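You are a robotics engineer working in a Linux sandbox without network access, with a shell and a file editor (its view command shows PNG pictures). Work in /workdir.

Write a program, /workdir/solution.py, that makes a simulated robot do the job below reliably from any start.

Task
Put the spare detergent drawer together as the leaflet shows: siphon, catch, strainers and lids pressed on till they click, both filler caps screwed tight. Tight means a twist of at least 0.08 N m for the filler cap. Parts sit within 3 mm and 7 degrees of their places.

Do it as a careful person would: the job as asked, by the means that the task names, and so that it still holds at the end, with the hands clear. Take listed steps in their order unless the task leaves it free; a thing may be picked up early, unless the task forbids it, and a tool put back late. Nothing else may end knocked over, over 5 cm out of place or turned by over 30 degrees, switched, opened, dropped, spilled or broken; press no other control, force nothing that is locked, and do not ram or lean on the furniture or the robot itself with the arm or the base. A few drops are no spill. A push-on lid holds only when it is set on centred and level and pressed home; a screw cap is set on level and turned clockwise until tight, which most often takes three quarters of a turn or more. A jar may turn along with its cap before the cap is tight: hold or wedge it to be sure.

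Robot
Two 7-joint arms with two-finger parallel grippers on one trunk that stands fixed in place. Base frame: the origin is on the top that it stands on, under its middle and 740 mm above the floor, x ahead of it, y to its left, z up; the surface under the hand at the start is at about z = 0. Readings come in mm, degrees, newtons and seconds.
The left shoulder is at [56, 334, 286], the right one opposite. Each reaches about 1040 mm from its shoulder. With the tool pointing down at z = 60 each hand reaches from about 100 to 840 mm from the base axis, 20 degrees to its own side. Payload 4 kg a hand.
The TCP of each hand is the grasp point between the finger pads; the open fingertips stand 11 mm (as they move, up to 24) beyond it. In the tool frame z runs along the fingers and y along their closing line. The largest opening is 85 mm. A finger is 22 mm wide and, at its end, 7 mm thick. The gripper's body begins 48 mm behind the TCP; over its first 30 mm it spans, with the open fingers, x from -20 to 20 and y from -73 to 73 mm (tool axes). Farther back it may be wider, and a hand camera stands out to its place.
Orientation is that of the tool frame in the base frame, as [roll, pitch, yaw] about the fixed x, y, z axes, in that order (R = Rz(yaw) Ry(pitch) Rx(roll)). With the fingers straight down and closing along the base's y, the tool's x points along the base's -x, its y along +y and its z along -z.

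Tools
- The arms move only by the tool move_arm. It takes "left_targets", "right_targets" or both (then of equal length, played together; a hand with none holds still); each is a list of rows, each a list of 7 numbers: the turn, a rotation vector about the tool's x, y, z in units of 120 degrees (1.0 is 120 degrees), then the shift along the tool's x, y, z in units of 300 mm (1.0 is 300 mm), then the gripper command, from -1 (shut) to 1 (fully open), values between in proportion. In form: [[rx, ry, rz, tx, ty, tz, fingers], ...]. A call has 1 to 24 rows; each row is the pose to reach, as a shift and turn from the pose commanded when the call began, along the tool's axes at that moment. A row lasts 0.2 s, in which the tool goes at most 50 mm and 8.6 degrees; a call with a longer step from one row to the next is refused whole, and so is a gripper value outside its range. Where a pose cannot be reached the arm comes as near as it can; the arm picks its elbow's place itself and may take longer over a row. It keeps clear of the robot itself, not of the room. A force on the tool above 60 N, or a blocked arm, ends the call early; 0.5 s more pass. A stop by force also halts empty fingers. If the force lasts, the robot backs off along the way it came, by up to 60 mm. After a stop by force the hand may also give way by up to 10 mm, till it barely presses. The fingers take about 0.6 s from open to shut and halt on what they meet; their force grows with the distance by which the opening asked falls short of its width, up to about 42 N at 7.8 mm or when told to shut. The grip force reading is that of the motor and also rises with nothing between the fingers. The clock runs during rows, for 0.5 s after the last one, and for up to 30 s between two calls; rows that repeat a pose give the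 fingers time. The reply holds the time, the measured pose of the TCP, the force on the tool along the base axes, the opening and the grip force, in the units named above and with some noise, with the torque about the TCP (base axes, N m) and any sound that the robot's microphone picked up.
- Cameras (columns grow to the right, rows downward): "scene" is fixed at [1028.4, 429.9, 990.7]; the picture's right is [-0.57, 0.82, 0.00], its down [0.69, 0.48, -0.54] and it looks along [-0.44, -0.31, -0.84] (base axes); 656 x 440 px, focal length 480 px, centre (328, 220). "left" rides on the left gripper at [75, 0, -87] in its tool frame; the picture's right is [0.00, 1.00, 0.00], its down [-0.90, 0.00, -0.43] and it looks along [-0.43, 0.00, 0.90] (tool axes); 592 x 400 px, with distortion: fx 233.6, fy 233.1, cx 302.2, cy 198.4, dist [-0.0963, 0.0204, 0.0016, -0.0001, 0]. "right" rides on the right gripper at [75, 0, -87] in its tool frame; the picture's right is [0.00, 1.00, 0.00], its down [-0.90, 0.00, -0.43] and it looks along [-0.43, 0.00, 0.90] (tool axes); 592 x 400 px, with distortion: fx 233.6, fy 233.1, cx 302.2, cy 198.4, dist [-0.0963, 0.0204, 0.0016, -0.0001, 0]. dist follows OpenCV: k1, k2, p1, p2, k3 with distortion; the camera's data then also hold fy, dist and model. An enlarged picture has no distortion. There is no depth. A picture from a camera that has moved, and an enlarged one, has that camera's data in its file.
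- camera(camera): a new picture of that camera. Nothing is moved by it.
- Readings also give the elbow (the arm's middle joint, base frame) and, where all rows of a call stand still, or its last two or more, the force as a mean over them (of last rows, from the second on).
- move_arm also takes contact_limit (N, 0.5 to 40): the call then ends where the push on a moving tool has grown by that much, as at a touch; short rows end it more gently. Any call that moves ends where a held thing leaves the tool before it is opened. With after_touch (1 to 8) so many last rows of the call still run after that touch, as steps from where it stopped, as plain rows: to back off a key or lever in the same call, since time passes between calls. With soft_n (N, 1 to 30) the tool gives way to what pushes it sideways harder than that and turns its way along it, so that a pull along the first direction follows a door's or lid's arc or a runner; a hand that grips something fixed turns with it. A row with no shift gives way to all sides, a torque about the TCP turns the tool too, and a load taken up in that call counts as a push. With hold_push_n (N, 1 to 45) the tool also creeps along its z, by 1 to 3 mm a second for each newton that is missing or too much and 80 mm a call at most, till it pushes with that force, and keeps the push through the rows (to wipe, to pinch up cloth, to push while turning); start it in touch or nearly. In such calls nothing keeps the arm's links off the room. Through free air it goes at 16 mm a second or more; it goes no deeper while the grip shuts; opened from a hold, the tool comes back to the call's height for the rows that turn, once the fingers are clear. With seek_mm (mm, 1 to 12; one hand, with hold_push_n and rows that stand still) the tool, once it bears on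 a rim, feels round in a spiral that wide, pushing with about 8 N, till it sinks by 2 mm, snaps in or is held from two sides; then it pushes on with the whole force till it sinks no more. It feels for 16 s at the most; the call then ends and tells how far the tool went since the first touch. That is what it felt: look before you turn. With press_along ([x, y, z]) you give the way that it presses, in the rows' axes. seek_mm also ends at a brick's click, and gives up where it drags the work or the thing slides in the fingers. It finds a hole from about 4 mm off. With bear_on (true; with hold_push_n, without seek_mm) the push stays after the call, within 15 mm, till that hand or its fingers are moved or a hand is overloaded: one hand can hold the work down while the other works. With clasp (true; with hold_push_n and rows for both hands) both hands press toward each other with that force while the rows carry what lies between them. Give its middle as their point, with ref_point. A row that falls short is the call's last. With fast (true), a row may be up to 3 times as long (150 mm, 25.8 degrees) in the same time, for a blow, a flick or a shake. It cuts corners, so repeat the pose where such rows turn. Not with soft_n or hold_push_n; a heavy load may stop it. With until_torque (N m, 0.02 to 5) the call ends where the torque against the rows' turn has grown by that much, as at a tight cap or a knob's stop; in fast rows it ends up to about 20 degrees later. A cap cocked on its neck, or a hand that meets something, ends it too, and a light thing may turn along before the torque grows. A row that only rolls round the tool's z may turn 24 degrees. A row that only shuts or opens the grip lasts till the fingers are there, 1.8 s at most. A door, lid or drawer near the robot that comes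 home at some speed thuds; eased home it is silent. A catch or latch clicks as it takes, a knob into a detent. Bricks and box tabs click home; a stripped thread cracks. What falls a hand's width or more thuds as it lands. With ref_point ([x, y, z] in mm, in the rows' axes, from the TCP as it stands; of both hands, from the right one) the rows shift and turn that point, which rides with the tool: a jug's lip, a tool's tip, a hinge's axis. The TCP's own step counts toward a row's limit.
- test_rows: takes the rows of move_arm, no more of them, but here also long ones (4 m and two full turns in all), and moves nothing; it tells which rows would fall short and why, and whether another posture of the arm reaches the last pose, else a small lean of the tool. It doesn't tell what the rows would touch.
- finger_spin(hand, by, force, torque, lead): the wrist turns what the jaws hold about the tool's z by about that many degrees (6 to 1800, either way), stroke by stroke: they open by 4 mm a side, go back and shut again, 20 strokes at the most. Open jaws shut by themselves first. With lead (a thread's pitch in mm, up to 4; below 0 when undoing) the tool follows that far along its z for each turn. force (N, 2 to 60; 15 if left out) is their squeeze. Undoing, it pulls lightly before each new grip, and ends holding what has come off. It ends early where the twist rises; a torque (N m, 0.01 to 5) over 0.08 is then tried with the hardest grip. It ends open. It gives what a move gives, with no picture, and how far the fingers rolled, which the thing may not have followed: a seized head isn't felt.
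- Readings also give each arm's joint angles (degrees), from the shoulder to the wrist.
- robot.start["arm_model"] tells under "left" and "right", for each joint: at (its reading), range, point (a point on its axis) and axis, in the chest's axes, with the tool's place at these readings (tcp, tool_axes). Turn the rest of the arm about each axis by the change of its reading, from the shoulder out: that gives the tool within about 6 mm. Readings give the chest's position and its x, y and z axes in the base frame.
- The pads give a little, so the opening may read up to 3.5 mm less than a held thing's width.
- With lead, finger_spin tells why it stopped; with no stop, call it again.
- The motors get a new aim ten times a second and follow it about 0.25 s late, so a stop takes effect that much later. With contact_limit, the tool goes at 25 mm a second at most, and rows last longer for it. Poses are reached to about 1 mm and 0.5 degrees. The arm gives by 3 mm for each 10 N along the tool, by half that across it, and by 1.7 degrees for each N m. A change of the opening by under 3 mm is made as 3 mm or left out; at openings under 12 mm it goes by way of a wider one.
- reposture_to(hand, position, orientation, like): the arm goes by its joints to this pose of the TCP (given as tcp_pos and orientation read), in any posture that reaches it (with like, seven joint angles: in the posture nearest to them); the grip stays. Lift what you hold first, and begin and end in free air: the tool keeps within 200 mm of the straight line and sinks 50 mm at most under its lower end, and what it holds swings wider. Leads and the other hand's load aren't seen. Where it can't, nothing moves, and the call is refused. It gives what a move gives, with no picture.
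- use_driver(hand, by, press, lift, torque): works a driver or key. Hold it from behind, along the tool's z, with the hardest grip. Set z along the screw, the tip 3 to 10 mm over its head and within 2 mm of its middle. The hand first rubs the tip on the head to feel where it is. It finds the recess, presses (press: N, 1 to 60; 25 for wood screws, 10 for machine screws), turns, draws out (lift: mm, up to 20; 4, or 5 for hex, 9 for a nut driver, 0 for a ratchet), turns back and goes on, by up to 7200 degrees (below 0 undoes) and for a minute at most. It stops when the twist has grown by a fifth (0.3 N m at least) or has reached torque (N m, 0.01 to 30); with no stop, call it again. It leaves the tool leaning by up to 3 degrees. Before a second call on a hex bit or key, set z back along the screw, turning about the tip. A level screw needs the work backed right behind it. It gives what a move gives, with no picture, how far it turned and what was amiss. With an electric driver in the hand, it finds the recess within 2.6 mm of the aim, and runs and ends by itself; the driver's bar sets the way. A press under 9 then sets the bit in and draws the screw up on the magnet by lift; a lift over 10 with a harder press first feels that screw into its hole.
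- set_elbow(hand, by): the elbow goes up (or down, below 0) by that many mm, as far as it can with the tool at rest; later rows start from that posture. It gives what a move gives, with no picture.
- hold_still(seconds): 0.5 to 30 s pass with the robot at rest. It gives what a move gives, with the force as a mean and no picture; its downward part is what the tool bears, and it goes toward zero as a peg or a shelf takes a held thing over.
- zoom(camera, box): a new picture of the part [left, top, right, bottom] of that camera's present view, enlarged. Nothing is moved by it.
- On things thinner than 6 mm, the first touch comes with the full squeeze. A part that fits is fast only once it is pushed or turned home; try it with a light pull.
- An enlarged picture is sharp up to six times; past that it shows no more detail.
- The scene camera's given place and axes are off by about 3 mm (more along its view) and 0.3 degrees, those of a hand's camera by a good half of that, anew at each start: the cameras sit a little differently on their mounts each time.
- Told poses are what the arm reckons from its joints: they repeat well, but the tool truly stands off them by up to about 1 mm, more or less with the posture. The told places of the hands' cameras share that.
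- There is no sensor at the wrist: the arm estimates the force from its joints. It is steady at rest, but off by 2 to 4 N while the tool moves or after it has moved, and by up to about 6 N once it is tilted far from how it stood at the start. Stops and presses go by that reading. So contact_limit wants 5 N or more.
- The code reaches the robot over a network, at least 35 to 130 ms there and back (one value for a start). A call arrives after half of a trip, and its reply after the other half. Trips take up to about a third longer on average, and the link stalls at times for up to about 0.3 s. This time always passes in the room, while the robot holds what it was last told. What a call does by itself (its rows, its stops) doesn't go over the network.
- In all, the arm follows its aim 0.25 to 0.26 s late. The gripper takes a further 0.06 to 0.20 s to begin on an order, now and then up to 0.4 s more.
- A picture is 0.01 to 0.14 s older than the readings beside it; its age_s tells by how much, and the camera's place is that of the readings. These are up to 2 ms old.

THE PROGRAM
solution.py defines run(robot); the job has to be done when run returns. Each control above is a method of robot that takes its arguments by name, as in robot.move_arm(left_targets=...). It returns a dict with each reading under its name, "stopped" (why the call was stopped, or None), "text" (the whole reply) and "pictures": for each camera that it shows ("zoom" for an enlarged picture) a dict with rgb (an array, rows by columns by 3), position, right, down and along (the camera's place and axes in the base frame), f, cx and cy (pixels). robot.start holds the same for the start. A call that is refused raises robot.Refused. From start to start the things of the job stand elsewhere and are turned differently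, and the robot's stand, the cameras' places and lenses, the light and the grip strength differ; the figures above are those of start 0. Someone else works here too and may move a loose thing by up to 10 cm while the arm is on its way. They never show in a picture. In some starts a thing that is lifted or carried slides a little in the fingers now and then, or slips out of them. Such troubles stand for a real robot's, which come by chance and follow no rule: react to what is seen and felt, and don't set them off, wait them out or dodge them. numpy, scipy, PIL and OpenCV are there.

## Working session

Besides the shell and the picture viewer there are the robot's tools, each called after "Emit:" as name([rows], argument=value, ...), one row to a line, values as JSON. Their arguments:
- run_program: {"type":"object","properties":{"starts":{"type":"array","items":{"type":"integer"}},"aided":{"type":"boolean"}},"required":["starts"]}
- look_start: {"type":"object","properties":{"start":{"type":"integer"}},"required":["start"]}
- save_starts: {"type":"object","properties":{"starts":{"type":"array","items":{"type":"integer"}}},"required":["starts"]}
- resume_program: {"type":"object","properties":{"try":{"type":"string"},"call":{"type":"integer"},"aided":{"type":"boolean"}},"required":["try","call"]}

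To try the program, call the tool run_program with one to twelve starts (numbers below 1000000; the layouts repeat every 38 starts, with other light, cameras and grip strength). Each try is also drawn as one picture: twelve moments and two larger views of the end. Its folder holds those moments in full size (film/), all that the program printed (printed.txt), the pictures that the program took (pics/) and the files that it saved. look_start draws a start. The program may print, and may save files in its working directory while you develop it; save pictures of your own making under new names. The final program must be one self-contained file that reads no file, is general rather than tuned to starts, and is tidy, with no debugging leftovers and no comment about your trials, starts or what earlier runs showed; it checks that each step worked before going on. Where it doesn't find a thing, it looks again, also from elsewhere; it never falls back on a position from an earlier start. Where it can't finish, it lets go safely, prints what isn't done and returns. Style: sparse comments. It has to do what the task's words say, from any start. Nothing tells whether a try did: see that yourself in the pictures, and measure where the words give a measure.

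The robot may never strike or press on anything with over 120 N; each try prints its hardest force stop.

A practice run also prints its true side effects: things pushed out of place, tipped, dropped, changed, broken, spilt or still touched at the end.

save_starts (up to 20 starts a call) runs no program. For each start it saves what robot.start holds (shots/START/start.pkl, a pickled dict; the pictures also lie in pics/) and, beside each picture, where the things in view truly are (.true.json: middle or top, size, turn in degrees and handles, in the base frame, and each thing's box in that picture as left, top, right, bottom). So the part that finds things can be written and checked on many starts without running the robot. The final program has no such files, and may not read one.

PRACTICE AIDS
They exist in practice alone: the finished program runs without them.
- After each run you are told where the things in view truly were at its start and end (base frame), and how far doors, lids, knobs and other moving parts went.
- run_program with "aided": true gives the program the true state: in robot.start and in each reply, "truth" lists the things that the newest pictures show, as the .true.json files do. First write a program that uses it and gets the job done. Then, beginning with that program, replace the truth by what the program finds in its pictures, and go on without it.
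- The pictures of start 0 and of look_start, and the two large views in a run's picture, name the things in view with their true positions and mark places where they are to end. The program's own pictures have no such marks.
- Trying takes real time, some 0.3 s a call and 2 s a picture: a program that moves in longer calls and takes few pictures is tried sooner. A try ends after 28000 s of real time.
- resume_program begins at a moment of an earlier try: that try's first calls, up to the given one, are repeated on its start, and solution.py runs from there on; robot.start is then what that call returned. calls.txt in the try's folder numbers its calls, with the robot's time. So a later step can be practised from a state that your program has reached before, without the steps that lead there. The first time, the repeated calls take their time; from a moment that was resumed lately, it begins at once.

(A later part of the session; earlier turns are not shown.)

```bash
cd /workdir && for r in 45 62; do ./lg 027_start$r | grep "TROUBLE\|spin\|is_tight\|snap\|insert .* s=\|LOST" | cut -c1-130; ./lg 027_start$r | grep -A8 "is_tight" | grep hold | awk '{print $1,$3,$(NF-2)}' | tr '\n' ' '; echo; done
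```

```text
 62.0 fit13 insert powder flap s=0.67 n=275 d=[-0.2 -0.2 0.2] r=[0 0 0]
 70.7 TROUBLE the release catch is no longer where it was
 120.5 #164 move_arm {'heard': 'snap'}
 124.3 fit31 insert release catch s=0.98 n=68 d=[-0.1 -0.1 0.4] r=[0 0.1 0.5]
 179.6 #212 move_arm {'heard': 'snap'}
 183.2 fit48 insert siphon cap s=0.68 n=187 d=[0.4 -0.1 1.3] r=[-0.1 0 -0.1]
 214.7 fit59 insert detergent tank s=0.89 n=481 d=[0.3 0.3 -0.1] r=[-0.3 -0.4 0.1]
 247.9 fit70 insert softener tank s=0.82 n=435 d=[0.2 0.6 0.2] r=[-0.2 0.7 0 ]
 303.7 #329 move_arm {'heard': 'snap'}
 307.7 fit91 insert strainer s=0.61 n=182 d=[-0.3 -0.9 1.7] r=[-0.2 0 0.1]
 353.7 #375 move_arm {'heard': 'snap'}
 357.5 fit112 insert strainer s=0.61 n=184 d=[0 -1 1.5] r=[-0.3 0 -0.1]
 394.0 #412 move_arm {'heard': 'snap'}
 398.2 fit127 insert detergent lid s=0.59 n=816 d=[0.1 -0.1 2.1] r=[-0.2 -0.1 0 ]
 437.9 #449 move_arm {'heard': 'snap'}
 441.3 fit141 insert softener lid s=0.59 n=575 d=[-0.3 0.7 2.2] r=[0.3 -0.5 -0.1]
 485.8 #490 finger_spin {'fingers rolled': 180.0, 'strokes': 2}
 505.4 #493 finger_spin {'fingers rolled': 180.0, 'strokes': 2}
 532.4 #496 finger_spin the twist at the wrist rose to the torque asked for {'fingers rolled': 143.0, 'strokes': 3}
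 532.4 #498 is_tight right
 556.6 #509 finger_spin the twist at the wrist rose to the torque asked for {'fingers rolled': 2.0, 'strokes': 2}
 556.6 #511 is_tight right
 566.4 fit164 insert filler cap of s=0.53 n=253 d=[-0.7 0.1 -1.3] r=[0 -0.2 0 ]
 625.8 #555 finger_spin {'fingers rolled': 180.0, 'strokes': 3}
 645.4 #558 finger_spin {'fingers rolled': 180.0, 'strokes': 3}
 672.1 #561 finger_spin the twist at the wrist rose to the torque asked for {'fingers rolled': 161.0, 'strokes': 4}
 672.1 #563 is_tight left
 697.0 #574 finger_spin the twist at the wrist rose to the torque asked for {'fingers rolled': 2.0, 'strokes': 2}
 697.0 #576 is_tight left
 706.5 fit187 insert filler cap of s=0.48 n=253 d=[0.3 -0.3 -1 ] r=[0.3 0.1 0 ]
 744.4 fit198 insert drawer front s=0.72 n=551 d=[0.1 0.5 -0.1] r=[-0.6 -2.2 -0.1]
535.7 hold=15 -0.06] 536.9 hold=15 0.03] 538.0 hold=15 0.16] 539.1 hold=15 0.14] 540.3 hold=15 0.06] 541.4 hold=15 0.21] 542.6 hold=15 0.19] 544.0 hold=1 -0.06] 560.5 hold=15 0.01] 561.6 hold=15 0.17] 562.8 hold=15 0.58] 564.1 hold=1 0.05] 676.0 hold=15 0.03] 677.1 hold=15 0.09] 678.3 hold=15 0.15] 679.5 hold=15 -0.04] 680.6 hold=15 0.14] 681.8 hold=15 0.24] 682.9 hold=15 0.18] 684.2 hold=1 -0.01] 700.7 hold=15 -0.04] 701.9 hold=15 0.21] 703.0 hold=15 0.46] 704.4 hold=1 -0.12] 
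 66.7 fit13 insert powder flap s=0.84 n=135 d=[-0.2 0.1 -0.5] r=[-0.8 -0.1 0 ]
 125.8 #144 move_arm {'heard': 'snap'}
 129.7 fit30 insert release catch s=0.97 n=68 d=[0 0.1 0 ] r=[0 0 0.3]
 186.3 #190 move_arm {'heard': 'snap'}
 190.2 fit47 insert siphon cap s=0.69 n=187 d=[0.5 -0.1 1.2] r=[0 0.2 -0.1]
 218.0 fit58 insert detergent tank s=0.91 n=481 d=[0.4 0 -1.1] r=[0 0.1 0 ]
 252.1 fit69 insert softener tank s=0.82 n=388 d=[-0.9 -0.5 0.8] r=[0.2 0.3 0.1]
 356.9 #320 move_arm {'heard': 'snap'}
 361.1 fit87 insert strainer s=0.62 n=181 d=[0 -0.9 1.5] r=[-0.2 -0.1 0 ]
 422.4 #374 move_arm {'heard': 'snap'}
 426.3 fit108 insert strainer s=0.62 n=181 d=[0.2 -0.5 1.2] r=[-0.1 -0.1 0 ]
 463.4 #412 move_arm {'heard': 'snap'}
 467.1 fit122 insert detergent lid s=0.60 n=829 d=[-0.1 -0.1 1.7] r=[-0.2 0.1 0 ]
 483.6 TROUBLE the softener lid is no longer where it was
 515.9 #466 move_arm {'heard': 'snap'}
 519.7 fit137 insert softener lid s=0.58 n=693 d=[-0.6 -0.1 0.9] r=[0.2 -0.1 0.3]
 559.8 #500 finger_spin {'fingers rolled': 180.0, 'strokes': 2}
 580.1 #503 finger_spin {'fingers rolled': 180.0, 'strokes': 3}
 608.1 #506 finger_spin the twist at the wrist rose to the torque asked for {'fingers rolled': 145.0, 'strokes': 4}
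 608.1 #508 is_tight left
 633.4 #519 finger_spin the twist at the wrist rose to the torque asked for {'fingers rolled': 2.0, 'strokes': 2}
 633.4 #521 is_tight left
 646.5 fit159 insert filler cap of s=0.52 n=253 d=[0.4 -0.1 -1.4] r=[0.1 -0.4 0 ]
 686.6 #561 finger_spin {'fingers rolled': 180.0, 'strokes': 2}
 706.7 #564 finger_spin {'fingers rolled': 180.0, 'strokes': 3}
 735.2 #567 finger_spin the twist at the wrist rose to the torque asked for {'fingers rolled': 145.0, 'strokes': 4}
 735.2 #569 is_tight left
 761.1 #580 finger_spin the twist at the wrist rose to the torque asked for {'fingers rolled': 2.0, 'strokes': 2}
 761.1 #582 is_tight left
 772.5 fit183 insert filler cap of s=0.50 n=257 d=[0 -0.3 -0.9] r=[0.1 -0.2 0 ]
 803.9 fit194 insert drawer front s=0.75 n=548 d=[-0.1 -0.1 -0.1] r=[-0.3 -2.1 0.1]
611.7 hold=15 0.01] 613.0 hold=15 0.06] 614.2 hold=15 0.07] 615.4 hold=15 0.09] 616.7 hold=15 0.14] 617.9 hold=15 0.21] 619.1 hold=15 0.22] 620.5 hold=1 -0.01] 637.6 hold=15 -0.08] 638.8 hold=15 0.06] 640.0 hold=15 0.08] 641.3 hold=15 0.21] 642.5 hold=15 0.43] 643.9 hold=1 -0.05] 739.4 hold=15 0.02] 740.6 hold=15 0.11] 741.8 hold=15 0.19] 743.1 hold=15 0.21] 744.3 hold=15 0.33] 745.5 hold=15 0.29] 746.8 hold=15 0.34] 748.2 hold=1 0.13] 765.3 hold=15 -0.02] 766.5 hold=15 0.11] 767.8 hold=15 0.09] 769.0 hold=15 0.35] 770.4 hold=1 -0.06] 
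```

```bash
cd /workdir && cat dev/truth.py | head -40; cat lay.py; cat dev/build.py; cat dev/fake.py
```

```text
NAMES={'detergent drawer tray':'tray','powder flap':'flap','drawer front':'front','detergent tank':'detergent tank','softener tank':'softener tank','siphon cap':'siphon','release catch':'catch','strainer':'strainer','detergent tank lid':'detergent lid','filler cap':'cap','softener tank lid':'softener lid','leaflet':'leaflet'}
def true_pose(t,kind):
    R=turn(Z,t['yaw'])@turn(X,t['tilt'])
    n=NAMES[t['name']]
    if n in('siphon','strainer') and t['tilt']==90: R=turn(Z,t['yaw']+(90 if n=='siphon' else -90))@turn(X,90)
    mid=kind.shape.middle.copy()
    return pose(R,np.array(t['centre'])-R@mid)
def from_truth(TT,leaflet,tray,parts):
    key={'detergent drawer tray':'tray','detergent tank lid':'detergent lid','softener tank lid':'softener lid'}
    for t in TT:
        if t['name'] not in NAMES: continue
        n=key.get(t['name'],t['name'])
        for p in [leaflet,tray]+parts:
            if p.name.startswith(n) and not p.known: p.put(true_pose(t,p.kind)); p.first_seen=p.middle; break
import json,glob,pickle,numpy as np,cv2
def things(i):
    T={}
    for c in ('scene','left','right'):
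        for t in json.load(open(f'shots/{i}/pics/000_{c}.true.json'))['things']:
            T[(t['name'],tuple(t['centre']))]=t
    return list(T.values())
if __name__=='__main__':
    ims=[]
    col={'detergent drawer tray':(255,255,255),'powder flap':(255,200,0),'drawer front':(120,220,120),'detergent tank':(255,80,0),'softener tank':(120,80,255),'siphon cap':(0,200,0),'release catch':(0,140,255),'strainer':(160,160,160),'detergent tank lid':(255,160,80),'filler cap':(255,255,255),'softener tank lid':(200,170,255),'leaflet':(0,255,255)}
    for i in range(38):
        T=things(i); d=pickle.load(open(f'shots/{i}/start.pkl','rb'))
        im=np.zeros((330,390,3),np.uint8); s=0.25
        P=lambda x,y:(int(195-y*s),int(290-x*s))
        for t in T:
            c=t['centre']; sx,sy,sz=t['size']; a=np.radians(t['yaw'])
            if t['tilt']==90: sx,sy=sz,sx
            R=np.array([[np.cos(a),-np.sin(a)],[np.sin(a),np.cos(a)]])
            pts=[P(*(np.array(c[:2])+R@[u*sx/2,v*sy/2])) for u,v in((1,1),(1,-1),(-1,-1),(-1,1))]
            cv2.polylines(im,[np.array(pts)],True,col.get(t['name'],(0,0,255)),1)
            if 'tray' in t['name']: cv2.line(im,P(*c[:2]),P(*(np.array(c[:2])+R@[0,100])),(0,0,255),1)
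        for y in(330,-330): cv2.circle(im,P(60,y),12,(200,200,200),1)
        cv2.circle(im,P(0,0),10,(200,100,100),1)
        cv2.putText(im,f'{i} n={len(T)}',(3,14),0,.5,(0,255,255))
        cv2.rectangle(im,(0,0),(389,329),(60,60,60))
        ims.append(im)
        tr=[t for t in T if 'tray' in t['name']]
        sc=d['pictures']['scene']
        print(i,len(T),tr[0]['centre'],tr[0]['yaw'],tr[0]['size'],d['left_tcp_pos'],d['right_tcp_pos'],d['left_orientation'],d['right_orientation'],d['chest position'],np.round(sc['position']),sc['f'],sc['rgb'].shape,d['pictures']['left']['f'],d['pictures']['left']['rgb'].shape)
    from mont import mont
    mont(ims[:20],5,'v/a.png'); mont(ims[20:],5,'v/b.png')
    S={}
    for i in range(38):
        for t in things(i): S.setdefault(t['name'],set()).add((tuple(t['size']),t['tilt'],tuple(t['foot_top_z'])))
    for k,v in S.items(): print(k,v)
import glob,sys,base64
src=''.join(open(f).read() for f in sorted(glob.glob('/workdir/src/*.py')))
for f in sys.argv[1:]:
    src+='\n'+(f'STATE={base64.b64encode(open(f,"rb").read())!r}\n' if f.endswith('.pkl') else open(f).read())
open('/workdir/solution.py','w').write(src); compile(src,'s','exec')
# offline kinematic stand-in for smoke tests: python3 dev/fake.py LAYOUT [dev files]
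import sys,os
exec(open('/workdir/dev/lib.py').read())
COL={'tray':(160,155,140),'flap':(45,105,170),'catch':(200,110,40),'siphon':(50,140,70),'strainer':(185,183,175),'filler':(190,188,180),'detergent':(40,95,165),'softener':(190,105,125),'front':(105,135,95),'leaflet':(175,172,158),'block':(170,135,85)}
MESH=Shape([lathe([(17.5,8),(17.5,34)])],step=50)
def faces(solid):
    if not hasattr(solid,'F'):
        solid.F=[]
        for pl in solid.planes:
            P=solid.points[np.abs(solid.points@pl[:3]+pl[3]+solid.radius)<.02]+pl[:3]*solid.radius
            if len(P)<3: continue
            c=P.mean(0); u=unit(P[0]-c); v=np.cross(pl[:3],u); P=P[np.argsort(np.arctan2((P-c)@v,(P-c)@u))]
            solid.F.append((P+unit(P-c)*solid.radius*1.2,pl[:3]))
    return solid.F
def render(C,f,cx,cy,items,size=(592,399)):
    W,H=size; img=np.full((H,W,3),100.,np.float32); zb=np.zeros((H,W),np.float32); back=inverse(C)
    U,V=np.meshgrid((np.arange(W,dtype=np.float32)+.5-cx)/f,(np.arange(H,dtype=np.float32)+.5-cy)/f)
    for shape,T,col in items:
        M=back@T; c=apply(M,shape.middle)
        if c[2]<-shape.reach: continue
        for s in shape.solids:
            for P,n in faces(s):
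                Q=apply(M,P); m=M[:3,:3]@n; d=m@Q[0]
                if d>=0 or Q[:,2].max()<8: continue
                if Q[:,2].min()<8:
                    R=[]
                    for a,b in zip(Q,np.roll(Q,-1,0)):
                        if a[2]>=8: R.append(a)
                        if (a[2]>=8)!=(b[2]>=8): R.append(a+(b-a)*(8-a[2])/(b[2]-a[2]))
                    Q=np.array(R)
                p=np.clip(Q[:,:2]/Q[:,2:]*f+(cx-.5,cy-.5),-3e4,3e4); lo=np.maximum(p.min(0),0).astype(int); hi=np.minimum(p.max(0)+2,size).astype(int)
                if (hi<=lo).any(): continue
                k=np.zeros((hi[1]-lo[1],hi[0]-lo[0]),np.uint8); cv2.fillConvexPoly(k,((p-lo)*16).astype(np.int32),1,8,4)
                sl=slice(lo[1],hi[1]),slice(lo[0],hi[0]); iz=(m[0]*U[sl]+m[1]*V[sl]+m[2])/d; k=(k>0)&(iz>zb[sl])
                zb[sl][k]=iz[k]; img[sl][k]=np.array(col)*(.8+.2*(T[:3,:3]@n)@(.4,.5,.77))*(.8+.2*min(apply(T,P)[:,2].mean()/30,1))*1.15
    return np.clip(cv2.GaussianBlur(img,(0,0),.8)+np.random.normal(size=img.shape),0,255).astype(np.uint8)
class Fake:
    class Refused(Exception): pass
    def __init__(s,i,events=()):
        s.start=pickle.load(open(f'/workdir/shots/{i}/start.pkl','rb')); s.t=0; s.n=0; s.events=dict(events); s.grabs=0; s.lifts=0
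        s.H={n:Hand(s,n) for n in('left','right')}; s.H['left'].other=s.H['right']; s.H['right'].other=s.H['left']
        s.leaflet,s.tray,s.block,s.parts=the_things(); TT=truth_of(i); from_truth(TT,s.leaflet,s.tray,s.parts)
        for b in TT:
            if b['name']=='catch block': s.block.put(pose(turn(Z,b['yaw']),np.r_[b['centre'][:2],0]))
        s.all=[t for t in [s.leaflet,s.tray,s.block]+s.parts if t.known]
        for h in s.H.values(): h.off=h.T@inverse(h.arm.forward(h.q)[2][0]); h.held=None
    def reply(s,stopped=None,**k):
        r=dict(time=s.t,stopped=stopped,text='',pictures={},**k)
        for n,h in s.H.items(): r.update({n+'_orientation':Rotation.from_matrix(h.T[:3,:3]).as_euler('xyz',degrees=True),n+'_tcp_pos':h.T[:3,3].copy(),n+'_joint angles':h.q.copy(),n+'_force':[0,0,0],n+'_moment':[0,0,0],n+'_opening':h.opening})
        return r
    def zoom(s,camera,box):
        p=s.start['pictures'][camera]; s.t+=.1
        items=[(t.shape,t.T,next(c for k,c in COL.items() if k in t.name)) for t in s.all]
        items=[i for i,t in zip(items,s.all) if 'strainer' not in t.name]+[x for t in s.all if 'strainer' in t.name for x in((t.kind.coloured,t.T,COL['strainer']),(MESH,t.T,(70,70,72)))]
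        for h in s.H.values(): items+=[(pad_shape(int(h.opening)),h.T,(30,30,30))]+[(a,b,(150,150,150)) for a,b in h.blockers()[1:]]+[(Shape(finger_shape(int(h.opening)).solids[4:],step=200),h.T,(30,30,30))]
        C=View(p).told if camera=='scene' else s.H[camera].T@CAMERA
        b=np.array(box,float).reshape(2,2); K=np.array([[p['f'],0,p['cx']],[0,p['f'],p['cy']],[0,0,1]])
        n=cv2.undistortPoints(b[:,None],K,np.array(p.get('dist',[0.]*5)))[:,0]; f=592/(n[1,0]-n[0,0]); cx,cy=(296,199.5)-n.mean(0)*f
        r=s.reply(); r['pictures']={'zoom':dict(rgb=render(C,f,cx,cy,items),position=C[:3,3],right=C[:3,0],down=C[:3,1],along=C[:3,2],f=f,cx=cx,cy=cy)}; return r
    def seat_of(s,t):
        for p in s.parts:
            if p.kind is t.kind and (p.parent is s.tray or p.parent.fast):
                o=(inverse(p.home)@t.T)[:3,3]
                if np.hypot(*o[:2])<8 and o[2]<p.entry+5 and t.T[2,2]>.98: return p,o
        return None,None
    def fall(s,t):
        t.put(pose(turn(Z,np.random.uniform(360)),np.r_[t.middle[:2],0])@t.kind.rests[np.random.randint(len(t.kind.rests))]); s.free(t)
    def free(s,t):
        T=t.T
        for r in range(0,300,2):
            a=np.random.uniform(7); t.put(shifted(T,r*np.array([np.cos(a),np.sin(a),0])))
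            if all(t.shape.boxes.at(t.T).gap(o.shape.boxes.at(o.T))[0]>15 for o in s.all if o is not t) and t.middle[0]>120: return
    def bump(s,h):
        body=gripper_boxes(int(h.opening),0.).at(h.T); body=Boxes(body.poses,body.half,0.)
        for t in s.all:
            if t is not h.held and body.gap(t.shape.boxes.at(t.T))[0]<-1.5: print('   BUMP',h.name,t.name,s.t)
    def move_arm(s,left_targets=None,right_targets=None,**k):
        h=s.H['left' if left_targets else 'right']; rows=np.array(left_targets or right_targets); T0=h.T; stop=None; heard={}; last=np.zeros(7)
        for r in rows:
            if np.linalg.norm(r[3:6]-last[3:6])*300>50.01 or np.linalg.norm(r[:3]-last[:3])*120>(24 if not r[:2].any() and not r[3:6].any() else 8.61): raise s.Refused('step')
            last=r; T=T0@pose(Rotation.from_rotvec(r[:3]*120,degrees=True).as_matrix(),r[3:6]*300); s.t+=.2
            q,ok=h.arm.follow(h.q,T[None],6)
            if not ok[0] or h.arm.room(q)[0]<0: q,ok=h.arm.follow(np.clip(q,h.arm.limits[:,0]+8,h.arm.limits[:,1]-8),T[None],6)
            if not ok[0] or h.arm.room(q)[0]<0: stop='fell short'; break
            h.q,h.T=q[0],T
            if h.held is not None and h.held.base is h and h.held is not s.tray:
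                p,o=s.seat_of(h.held); floor=p is not None and (0 if (np.abs(o[:2])<np.add(p.play,1)).all() or o[2]<p.entry-3 else p.entry)
                depth=(floor-o[2]) if p is not None else -lowest(h.held.shape.boxes.at(h.held.T))[0]-(1 if h.held.kind.turns<5 else 2)
                if depth>.3: h.T=shifted(h.T,depth*Z); stop='the force on the tool changed by as much as was asked'; break
        s.t+=.5; want=(rows[-1,6]+1)*42.5
        if 'hold_push_n' in k and h.held is not None and k['hold_push_n']>20 and not getattr(h.held,'snapped',0): heard={'heard':'snap'}; h.held.snapped=1
        if 'until_torque' in k: stop='torque'
        if h.held is not None and want>h.opening+1: s.release(h)
        if h.held is None:
            if want<h.opening-1:
                for t in s.all:
                    L=apply(inverse(h.T)@t.T,t.shape.at); tip=fingertip(h.opening)
                    L=L[(np.abs(L[:,0])<11)&(L[:,2]<tip)&(L[:,2]>tip-38)&(np.abs(L[:,1])<h.opening/2+1)]
                    if len(L)>1:
                        w=t.kind.grasps.widths; h.held=t; h.opening=float(w[np.abs(w-h.opening+8).argmin()])-.5
                        if not t.fast: t.put(t.T,h)
                        break
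            if h.held is None: h.opening=want
        if h.held is None and h.T[2,3]<130:
            for t in s.parts:
                if t.known and not t.fast and t.base is None and np.linalg.norm(t.middle-h.T[:3,3])<90 and not getattr(t,'near',0):
                    t.near=1; s.grabs+=1
                    if s.events.get(f'move{s.grabs}'): t.put(shifted(t.T,[40,40,0])); s.free(t); print('   MOVED',t.name)
        s.bump(h)
        return s.reply(stop,**heard)
    def release(s,h):
        t,h.held=h.held,None
        if t.base is not h: return
        p,o=s.seat_of(t) if t is not s.tray else (None,0)
        if h.other.held is t: t.put(t.T,h.other)
        elif p is not None and o[2]<3:
            if p is not t: t.base,t.local=p.base,p.local; t=p
            t.put(t.home,t.parent); t.fast=True
        elif lowest(t.shape.boxes.at(t.T))[0]<3: t.put(t.T)
        else: print('   DROP',t.name,o); s.fall(t)
    def finger_spin(s,hand,**k):
        h=s.H[hand]; s.release(h); h.opening=51.; s.t+=20; return s.reply('the twist at the wrist rose',**{'fingers rolled':100})
    def hold_still(s,seconds): s.t+=seconds; return s.reply()
    def reposture_to(s,hand,position,orientation,like):
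        h=s.H[hand]; s.t+=np.abs(h.q-like).max()/20+.8; h.q=np.array(like); h.T=pose(Rotation.from_euler('xyz',orientation,degrees=True).as_matrix(),position)
        if h.held is not None:
            s.lifts+=1
            if s.events.get(f'slip{s.lifts}'): t,h.held=h.held,None; h.opening=0.; s.fall(t); print('   SLIP',t.name); return s.reply('the held thing left the tool')
        return s.reply()
if __name__=='__main__':
    lay=int(sys.argv[1]); R=Fake(lay,[(a,1) for a in sys.argv[2:] if not a.endswith('.py')]); W=types.SimpleNamespace(Hand=Hand)
    code=[open(f).read() for f in sys.argv[2:] if f.endswith('.py')]
    os.makedirs(f'/tmp/f{lay}',exist_ok=True); os.chdir(f'/tmp/f{lay}')
    for c in code: exec(c)
    run(R); print(lay,'time',round(R.t),'cpu',round(time.process_time()),'not in:',[p.name for p in R.parts if not p.fast])
```

```bash
cd /workdir && cat > t17.py <<'E'
exec(open('dev/setup.py').read())
for i in range(38):
    H,room,leaflet,tray,parts=setup(i)
    out=[]
    for p in parts:
        c=[Offers(room,h,p,p.home,p.kind.grasps,0.08,10 if p.joint=='screw' else 55) for h in H]
        out.append(min((o.cost+o.grasps.costs).min() for o in c))
        p.put(p.home,p.parent)
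    if max(out)>9: print(i,tray.T[:2,3].round(),round(np.degrees(np.arctan2(tray.T[1,0],tray.T[0,0]))),np.round(out),[np.round([np.linalg.norm((p.T[:3,3]-h.arm.shoulder)[:2]) for h in H]) for p in parts[9:11]])
E
export OPENBLAS_NUM_THREADS=1; time python3 t17.py
```

```text
4 [ 249. -317.] 90 [ 2.  5.  3.  5.  3.  5.  2.  7.  5. inf  4.  2.] [array([728., 194.]), array([629., 226.])]
15 [292. 304.] -101 [ 2.  3.  2.  4.  3.  5.  2.  7.  5.  6.  4. inf] [array([244., 731.]), array([210., 616.])]
19 [ 291. -342.] -90 [ 3.  3.  3.  3.  5.  2.  5.  5.  7.  4. inf inf] [array([658., 235.]), array([756., 216.])]
28 [ 277. -338.] -94 [ 2.  4.  3.  3.  5.  2.  5.  5.  7.  4. inf  5.] [array([650., 226.]), array([745., 196.])]
real	1m38.636s
user	1m37.709s
sys	0m0.872s
```

```bash
cd /workdir && ./lg 027_start46 | grep -A22 "take filler cap of the softener" | head -24 | cut -c1-130; python3 mont.py v/m.png 2 1 runs/027_start46/fit16[5-8].jpg
```

```text
 567.6 #491 take filler cap of the softener lid cost 6 right
 572.4 scan right filler cap :+0.49 d=[ 0.4 0 0 ] a=0
 575.3 fit164 low s=0.52 w=0.45 d=[ 0 0.2 -0.1]
 580.0 fit165 load filler cap of s=0.36 n=236 d=[0.7 0.3 0 ] r=[0.2 -0.7 0 ]
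 580.0 fit166 load filler cap of s=0.47 n=228 d=[1.6 0.5 -2 ] r=[0 0 0.1]
 580.0 fit167 load filler cap of s=0.48 n=228 d=[1.8 0.6 -2.2] r=[-0.1 -0.1 0.1]
 580.0 #504 insert filler cap of the softener lid
 584.3 fit168 load filler cap of s=0.30 n=232 d=[-0.7 0.1 0 ] r=[0.2 0.5 0 ]
 584.3 fit169 load filler cap of s=0.39 n=228 d=[-1.6 0.4 -1.9] r=[0.1 0 0 ]
 584.3 fit170 load filler cap of s=0.30 n=245 d=[2.4 -1 4.7] r=[18.6 53.2 -0.1]
 584.3 TROUBLE the filler cap of the softener lid does not sit in the fingers as it should
 584.3 #506 recover filler cap of the softener lid
 586.8 #508 insert filler cap of the softener lid
 587.7 fit171 load filler cap of s=0.30 n=232 d=[-0.7 0.1 0 ] r=[0.2 0.6 0 ]
 587.7 fit172 load filler cap of s=0.39 n=228 d=[-1.6 0.4 -1.9] r=[0.1 0 0 ]
 587.7 fit173 load filler cap of s=0.39 n=228 d=[-1.7 0.5 -2.1] r=[0.2 0.1 0 ]
 587.7 TROUBLE the filler cap of the softener lid does not sit in the fingers as it should
 587.7 #510 recover filler cap of the softener lid
 589.4 #511 set_down filler cap of the softener lid cost 18 right
 596.6 #514 cont=6 off [ -72.1 -245.3 -69.8] F [-0.2 1.6 2.6] M [-0.21, -0.03, -0.04] o 34.0
 599.0 #516 take filler cap of the softener lid cost 6 right
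 601.0 scan right filler cap :+0.41 d=[ 0.2 0.8 0 ] a=0
 603.9 fit174 low s=0.45 w=0.32 d=[ 0.3 -0.2 -0.1]
 609.4 fit175 load filler cap of s=0.40 n=227 d=[0.2 0 0 ] r=[0.8 -0.9 0 ]
```

View /workdir/v/m.png

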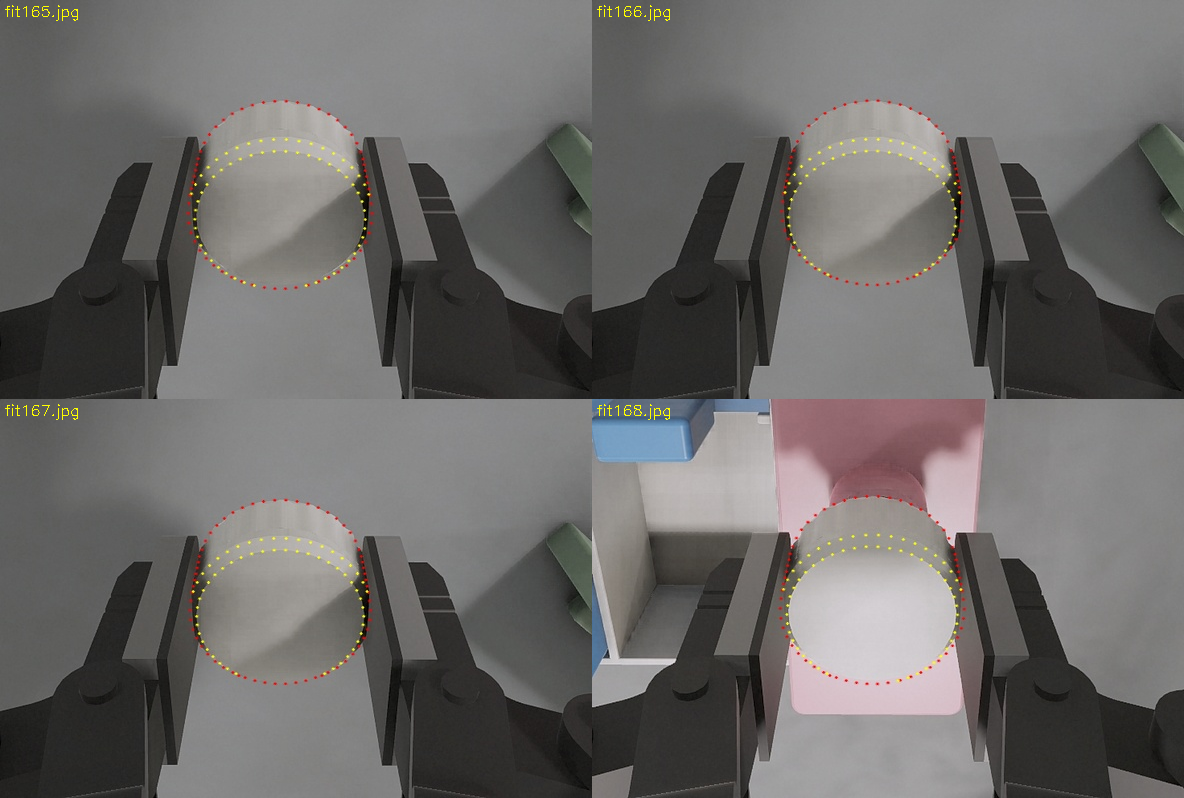

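```bash
cd /workdir && python3 - <<'E'
from lay import things
for t in things(8):
    print(t['name'],t['size'],t['centre'],t['tilt'],t.get('foot_top_z'))
E
cat meas.py | head -40; grep -n "" runs/027_start46/calls.txt | sed -n '490,512p' | tr '\n' ';'
```

```text
detergent drawer tray [170.0, 216.0, 45.0] [365.0, -5.0, 23.0] 0 [0.0, 45.0]
powder flap [54.0, 22.0, 64.0] [133.0, 403.0, 32.0] 0 [0.0, 64.0]
drawer front [180.0, 40.0, 74.0] [443.0, -228.0, 37.0] 0 [0.0, 74.0]
detergent tank [50.0, 192.0, 60.0] [288.0, 158.0, 30.0] 0 [0.0, 60.0]
softener tank [50.0, 140.0, 60.0] [161.0, 1.0, 30.0] 0 [0.0, 60.0]
siphon cap [22.0, 22.0, 60.0] [177.0, -190.0, 11.0] 90 [0.0, 22.0]
release catch [26.0, 18.0, 32.0] [488.0, 174.0, 9.0] 90 [0.0, 18.0]
strainer [18.0, 18.0, 48.0] [542.0, 346.0, 9.0] 90 [0.0, 18.0]
detergent tank lid [50.0, 192.0, 22.0] [416.0, 251.0, 11.0] 0 [0.0, 23.0]
filler cap [34.0, 34.0, 16.0] [241.0, 255.0, 8.0] 0 [0.0, 16.0]
strainer [18.0, 18.0, 48.0] [292.0, -201.0, 9.0] 90 [0.0, 18.0]
softener tank lid [50.0, 140.0, 22.0] [246.0, -320.0, 11.0] 0 [0.0, 23.0]
filler cap [34.0, 34.0, 16.0] [381.0, -422.0, 8.0] 0 [0.0, 16.0]
catch block [40.0, 40.0, 18.0] [428.0, 330.0, 9.0] 0 [0.0, 18.0]
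dish brush [250.0, 50.0, 39.0] [648.0, 530.0, 20.0] 0 [0.0, 39.0]
leaflet [420.0, 193.0, 265.0] [652.0, -4.0, 133.0] 0 [0.0, 265.0]
import glob,json,pickle,sys,time
exec(open('src/a_geometry.py').read()); exec(open('src/c_vision.py').read())
from ortho import load
from mont import mont
from scipy.spatial import cKDTree
np.set_printoptions(precision=2,suppress=True,linewidth=160)
def draw(view,items,sc=1,gam=.7):
    im=(255*(np.clip(view.rgb,0,255)/255)**gam).astype(np.uint8)[:,:,::-1].copy()
    im=cv2.resize(im,None,fx=sc,fy=sc,interpolation=cv2.INTER_CUBIC)
    for shape,T in items:
        at,al,out,ln,rim=shape.edges_from(apply(inverse(T),view.eye)); at=apply(T,at)
        s=view.sees(at); px=(view.project(at[s])[0]+.5)*sc-.5
        for (u,v),r in zip(px,rim[s]): cv2.circle(im,(int(u*16),int(v*16)),14,(0,0,255) if r else (0,255,255),-1,cv2.LINE_AA,4)
    return im
def measure(build,par,free,Ts,groups,its=6,reach=2.5,prior=None,tint=None):
    """groups: list of lists of views sharing one pose Ts[k]"""
    par=dict(par); Ts=list(Ts)
    pr=spread(3,1.0) if prior is None else prior
    for it in range(its):
        sh=build(**par)
        D=[]
        for k in free:
            s2=build(**{**par,k:par[k]+.02}); d,j=cKDTree(np.c_[s2.at,s2.n1+s2.n2]).query(np.c_[sh.at,sh.n1+sh.n2])
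            dd=(s2.at[j]-sh.at); dd-=sh.along*(dd*sh.along).sum(1,keepdims=True); dd[np.linalg.norm(dd,axis=1)>.1]=0
            D.append((dd/.02,(s2.radius[j]-sh.radius)/.02))
        tree=cKDTree(sh.at); n=len(free); m=pr.shape[1]; N=n+m*len(groups); H=np.eye(N)*1.; H[:n,:n]*=.2; g=np.zeros(N); sc=[]
        for k,vs in enumerate(groups):
            if it==0: Ts[k]=fit(sh,Ts[k],vs,pr,tint).T
            e=Edges(sh,Ts[k],vs,reach,tint,most=900)
            miss,w=e.matches(np.zeros(e.count),np.maximum(1.5*e.pixel,reach/2/(1+it*.7))); sc.append(w@e.weight)
            j=tree.query(apply(inverse(Ts[k]),e.at))[1]; J=np.zeros((e.count,N))
            for a,(dd,dr) in enumerate(D): J[:,a]=((dd[j]@Ts[k][:3,:3].T)*e.out).sum(1)+dr[j]
            J[:,n+m*k:n+m*k+m]=e.gain@pr
            w=w*e.length/3/np.maximum(e.pixel,.2)**2; H+=(J.T*w)@J; g+=J.T@(w*miss)
        x=np.linalg.solve(H,g)
        for a,kk in enumerate(free): par[kk]+=x[a]
        for k in range(len(groups)): Ts[k]=twisted(Ts[k],pr@x[n+m*k:n+m*k+m],apply(Ts[k],sh.middle))
    sd=np.sqrt(np.diag(np.linalg.inv(H)))
    print(' '.join(f'{k}={par[k]:.2f}({sd[a]:.2f})' for a,k in enumerate(free)),np.array(sc))
    return par,Ts,build(**par)
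490:490 567.7 s zoom;491:491 568.3 s zoom;492:492 571.6 s reposture_to;493:493 572.4 s move_arm;494:494 572.5 s zoom;495:495 572.8 s zoom;496:496 573.0 s zoom;497:497 573.9 s move_arm;498:498 575.3 s move_arm;499:499 575.4 s zoom;500:500 576.2 s move_arm;501:501 577.6 s move_arm;502:502 578.8 s move_arm;503:503 580.0 s move_arm;504:504 580.2 s zoom;505:505 584.3 s reposture_to;506:506 584.4 s zoom;507:507 586.0 s move_arm;508:508 586.8 s move_arm;509:509 587.7 s move_arm;510:510 587.8 s zoom;511:511 589.4 s move_arm;512:512 592.5 s reposture_to;
```

```bash
cd /workdir && cat > t18.py <<'E'
exec(open('dev/off.py').read())
fit=_fit
def pic(r,n):
    f=f'{r}/pics/{n:03d}_zoom.json'; d=json.load(open(f)); d['rgb']=cv2.imread(f[:-4]+'png')[:,:,::-1]; return d
cases=[]
for r in('runs/027_start45','runs/027_start46','runs/027_start62'):
    for line in open(r+'/log.txt'):
        if ' insert filler' in line and line.split()[1].startswith('#'):
            n=int(line.split()[1][1:])
            if not os.path.exists(f'{r}/pics/{n:03d}_zoom.json'): continue
            job=state(f'{r}/state{n:04d}.pkl'); h=next(h for h in job.hands if h.load)
            for k,kind in((n,'held'),(n+2,'held'),(n-5,'table')):
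                if not os.path.exists(f'{r}/pics/{k:03d}_zoom.json'): continue
                v=View(pic(r,k),h.mount,balance=h.balance); T=v.told@inverse(CAMERA); v.blockers=[(finger_shape(34 if kind=='held' else 43),T)]
                P=T@h.load.gripped
                if kind=='table': P=h.T@h.load.gripped; P[2,3]=0
                cases.append((kind,v,P,T))
print(len(cases))
def build(D,h1,d2,H,r=0):
    return Shape([Solid(np.vstack([circle(d-2*r,z) for d,z in[(D,r),(D,h1),(d2,H-r)]]),r)],[(circle(25.5,0),-Z)],2)
def ev(sh):
    out=[]
    for kind,v,P,T in cases:
        f=fit(sh,P,[v],spread((1.2,1.2,.15),.5),white); g=fit(sh,P,[v],spread((1.2,1.2,2),.5),white)
        out.append((f.score,g.score,*(inverse(T)@f.T-inverse(T)@P)[:2,3],(g.T-P)[2,3]))
    return np.array(out)
for par in[(34.6,14.4,31.7,16),(34.2,13,30,16),(34,12,28,16),(34.2,14,31,16,1.5),(34.2,13,34.2,16,3),(34.2,14,34.2,16,2),(34.4,12,34.4,16,4)]:
    e=ev(build(*par)); k=np.array([c[0]=='held' for c in cases]); print(par,e[k].mean(0),e[k,0].min().round(2),e[~k].mean(0))
ims=[cv2.resize((255*(np.clip(v.rgb,0,255)/255)**.7).astype(np.uint8)[40:330,150:440,::-1],None,fx=1.3,fy=1.3) for k,v,P,T in cases]
mont(ims[:9],3,'v/m.png')
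E
export OPENBLAS_NUM_THREADS=1; time python3 t18.py
```

```text
4
(34.6, 14.4, 31.7, 16) [ 0.4  0.5  0.1  0.4 -1.5] 0.26 [nan nan nan nan nan]
(34.2, 13, 30, 16) [ 0.5  0.5 -0.   0.4  0.1] 0.23 [nan nan nan nan nan]
(34, 12, 28, 16) [ 0.4  0.5  0.  -0.1  1.5] 0.22 [nan nan nan nan nan]
(34.2, 14, 31, 16, 1.5) [ 0.6  0.7  0.4  0.5 -1.4] 0.32 [nan nan nan nan nan]
(34.2, 13, 34.2, 16, 3) [ 0.7  0.7  0.6  0.5 -0.5] 0.32 [nan nan nan nan nan]
(34.2, 14, 34.2, 16, 2) [ 0.6  0.7  0.8 -0.2 -0.9] 0.3 [nan nan nan nan nan]
(34.4, 12, 34.4, 16, 4) [0.6 0.6 0.5 0.4 0.4] 0.32 [nan nan nan nan nan]/workdir/t18.py:28: RuntimeWarning: Mean of empty slice.
  e=ev(build(*par)); k=np.array([c[0]=='held' for c in cases]); print(par,e[k].mean(0),e[k,0].min().round(2),e[~k].mean(0))
numpy/_core/_methods.py:136: RuntimeWarning: invalid value encountered in divide
  ret = um.true_divide(

real	0m2.130s
user	0m1.997s
sys	0m0.076s
```

View /workdir/v/m.png

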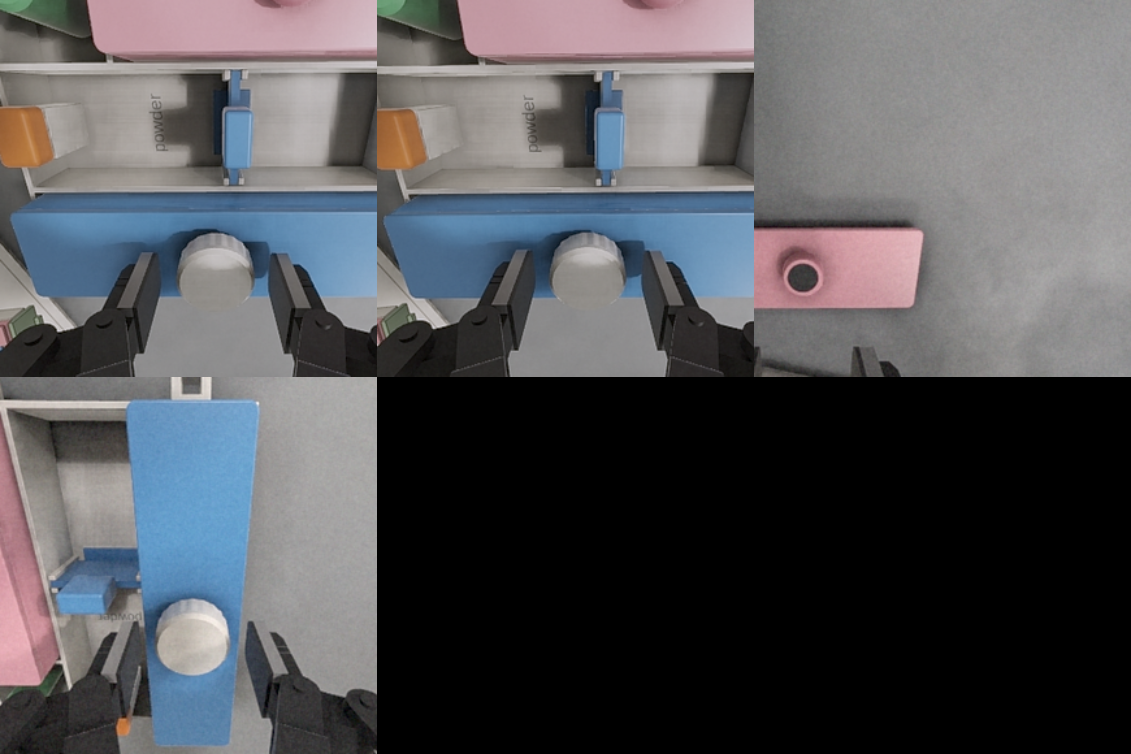

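```bash
cd /workdir && ls runs/027_start46/pics | grep json | wc -l; ls runs/027_start46/pics | grep json | tail -30 | tr '\n' ' '; grep -c zoom runs/027_start46/calls.txt; grep zoom runs/027_start46/calls.txt | tail -30 | cut -d' ' -f1 | tr '\n' ' '
```

```text
278
581_zoom.json 584_zoom.json 585_zoom.json 586_zoom.json 593_zoom.json 594_zoom.json 596_zoom.json 597_zoom.json 600_zoom.json 601_zoom.json 608_zoom.json 609_zoom.json 610_zoom.json 613_zoom.json 614_zoom.json 615_zoom.json 616_zoom.json 617_zoom.json 618_zoom.json 621_zoom.json 626_zoom.json 629_zoom.json 630_zoom.json 631_zoom.json 635_zoom.json 636_zoom.json 637_zoom.json 643_zoom.json 644_zoom.json 645_zoom.json 275
534 537 538 539 545 546 548 549 551 552 559 560 561 564 565 566 567 568 569 572 577 580 581 582 585 586 587 593 594 595 
```

```bash
cd /workdir && cat >> dev/off.py <<'E'
import functools
@functools.cache
def picmap(r):
    calls=[int(l.split()[0]) for l in open(r+'/calls.txt') if 'zoom' in l]
    fs=sorted(glob.glob(r+'/pics/*_zoom.json'),key=lambda f:int(f.split('/')[-1].split('_')[0]))
    return dict(zip(calls,fs))
def pic(r,n):
    f=picmap(r)[n]; d=json.load(open(f)); d['rgb']=cv2.imread(f[:-4]+'png')[:,:,::-1]; return d
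E
python3 - <<'E'
s=open('/workdir/t18.py').read()
s=s.replace(s[s.index('def pic'):s.index('cases=[]')],'')
s=s.replace("if not os.path.exists(f'{r}/pics/{n:03d}_zoom.json'): continue","if n not in picmap(r): continue")
s=s.replace("for k,kind in((n,'held'),(n+2,'held'),(n-5,'table')):","for k,kind in((n,'held'),(min(k for k in picmap(r) if k>n),'held'),(max(k for k in picmap(r) if k<n),'table')):")
s=s.replace("                if not os.path.exists(f'{r}/pics/{k:03d}_zoom.json'): continue\n","")
s=s.replace("mont(ims[:9],3","mont(ims[:12],4").replace("fx=1.3,fy=1.3","fx=1,fy=1")
open('/workdir/t18.py','w').write(s)
E
export OPENBLAS_NUM_THREADS=1; time python3 t18.py
```

```text
21
(34.6, 14.4, 31.7, 16) [ 0.5  0.5 -0.   0.1 -0.9] 0.3 [ 0.5  0.6  1.1  0.  -1.5]
(34.2, 13, 30, 16) [ 0.3  0.4 -0.1  0.   1.6] 0.31 [ 0.4  0.6  0.4 -0.   1.7]
(34, 12, 28, 16) [ 0.3  0.4 -0.1 -0.1  3.5] 0.24 [ 0.3  0.6  0.  -0.3  3.8]
(34.2, 14, 31, 16, 1.5) [0.5 0.6 0.5 0.  0.7] 0.44 [0.9 0.9 1.1 0.  0.2]
(34.2, 13, 34.2, 16, 3) [0.5 0.6 0.7 0.1 2.5] 0.37 [0.6 0.8 0.9 0.  1.8]
(34.2, 14, 34.2, 16, 2) [0.5 0.6 0.7 0.  0.7] 0.43 [0.9 0.9 1.2 0.  0.2]
(34.4, 12, 34.4, 16, 4) [0.4 0.5 0.5 0.1 3.9] 0.34 [0.5 0.7 0.8 0.  2.3]
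real	0m8.646s
user	0m8.496s
sys	0m0.104s
```

View /workdir/v/m.png

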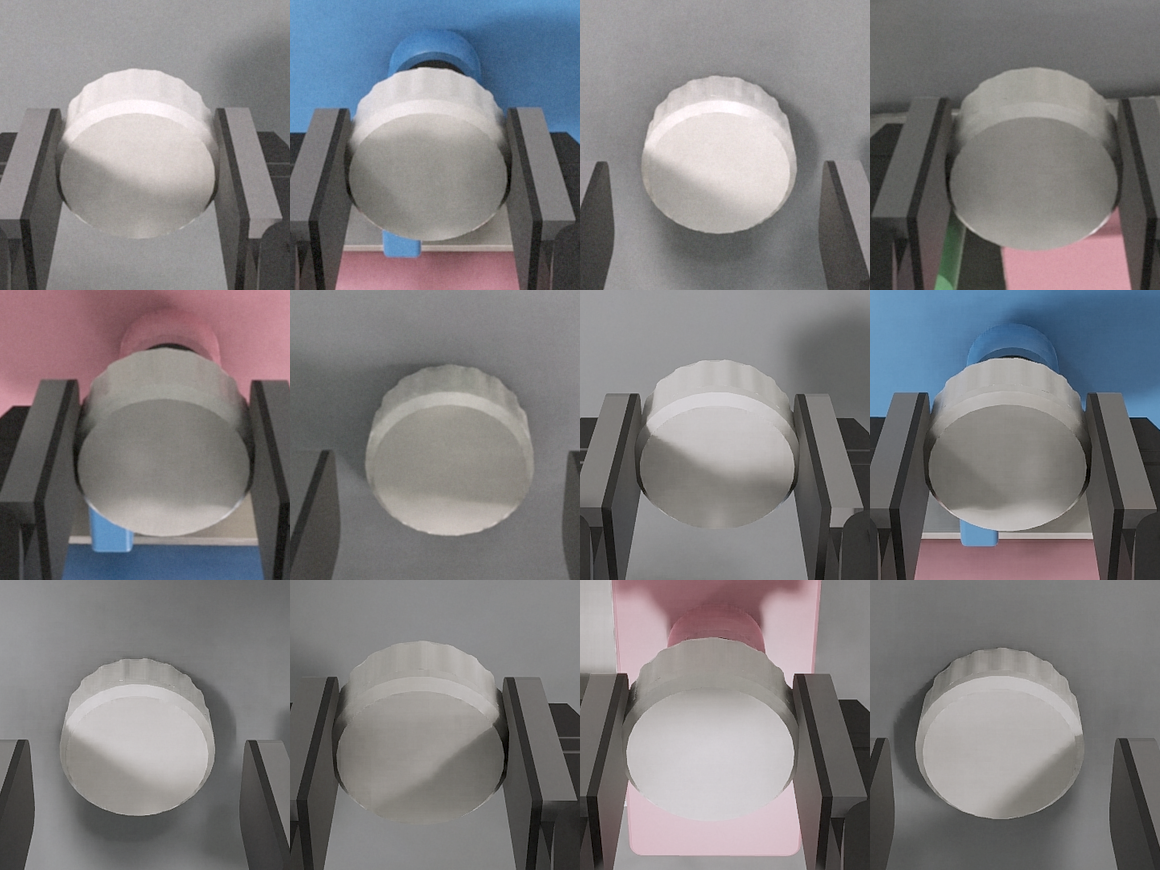

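```bash
cd /workdir && python3 - <<'E'
s=open('/workdir/t18.py').read()
s=s[:s.index('for par in')]+'''
np.set_printoptions(precision=2)
k=np.array([c[0]=='held' for c in cases])
def ev1(sh): return np.array([fit(sh,P,[v],spread((1.2,1.2,.15),.3),white).score for kind,v,P,T in cases])
from scipy.optimize import minimize
def b2(D,D1,h1,d2,H): return Shape([lathe([(D,0),(D1,h1),(d2,H)])],[(circle(25.5,0),-Z)],2)
r=minimize(lambda p:-ev1(b2(*p)).mean(),[34.2,34,14,31.5,15.8],method='Nelder-Mead',options=dict(maxfev=90,initial_simplex=np.array([34.2,34,14,31.5,15.8])+np.r_[np.zeros((1,5)),np.eye(5)*-.5]))
print(r.x,r.fun); e=ev(b2(*r.x)); print(e[k].mean(0),e[k].std(0),e[k,0].min(),e[~k].mean(0),e[~k,0].min())
sh=b2(*r.x)
mont([draw(v,[(sh,fit(sh,P,[v],spread((1.2,1.2,.15),.3),white).T)])[40:330,150:440] for _,v,P,T in cases[:12]],4,'v/m.png')
'''
open('/workdir/t19.py','w').write(s)
E
export OPENBLAS_NUM_THREADS=1; time python3 t19.py
```

```text
21
[33.79 34.7  12.1  31.36 16.25] -0.5712918336185924
[ 0.55  0.6   0.24  0.06 -0.11] [0.07 0.07 0.26 0.09 0.95] 0.40787412676580553 [ 0.62  0.62  0.84  0.02 -0.36] 0.5797825990941816
real	0m37.321s
user	0m37.201s
sys	0m0.084s
```

```bash
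cd /workdir && python3 - <<'E'
s=open('/workdir/t19.py').read()
s=s[:s.index('r=minimize')]+'''
for p in[(34.2,34.2,12.5,31.4,16),(34.4,34.4,12.3,31.4,16),(34,34,12.8,31.4,16),(33.8,34.4,12,31.2,16),(34.4,34.4,12.3,31.7,16),(34,34.6,12,31.4,16.2)]:
    e=ev(b2(*p)); print(p,e[k].mean(0),e[k,0].min().round(2),e[~k].mean(0))
'''
open('/workdir/t19.py','w').write(s)
E
export OPENBLAS_NUM_THREADS=1; time python3 t19.py
```

```text
21
(34.2, 34.2, 12.5, 31.4, 16) [ 0.55  0.6   0.03  0.06 -0.06] 0.42 [ 0.59  0.59  0.64 -0.   -0.37]
(34.4, 34.4, 12.3, 31.4, 16) [ 0.55  0.6  -0.06  0.05 -0.21] 0.41 [ 0.59  0.6   0.58  0.01 -0.62]
(34, 34, 12.8, 31.4, 16) [0.55 0.6  0.11 0.07 0.11] 0.43 [ 0.58  0.58  0.71 -0.   -0.11]
(33.8, 34.4, 12, 31.2, 16) [0.53 0.61 0.21 0.04 0.58] 0.46 [0.61 0.62 0.77 0.02 0.38]
(34.4, 34.4, 12.3, 31.7, 16) [ 0.55  0.6  -0.06  0.06 -0.72] 0.38 [ 0.57  0.6   0.54 -0.01 -1.1 ]
(34, 34.6, 12, 31.4, 16.2) [ 0.55  0.6   0.15  0.06 -0.25] 0.4 [ 0.61  0.62  0.77  0.01 -0.51]
real	0m7.627s
user	0m7.560s
sys	0m0.064s
```

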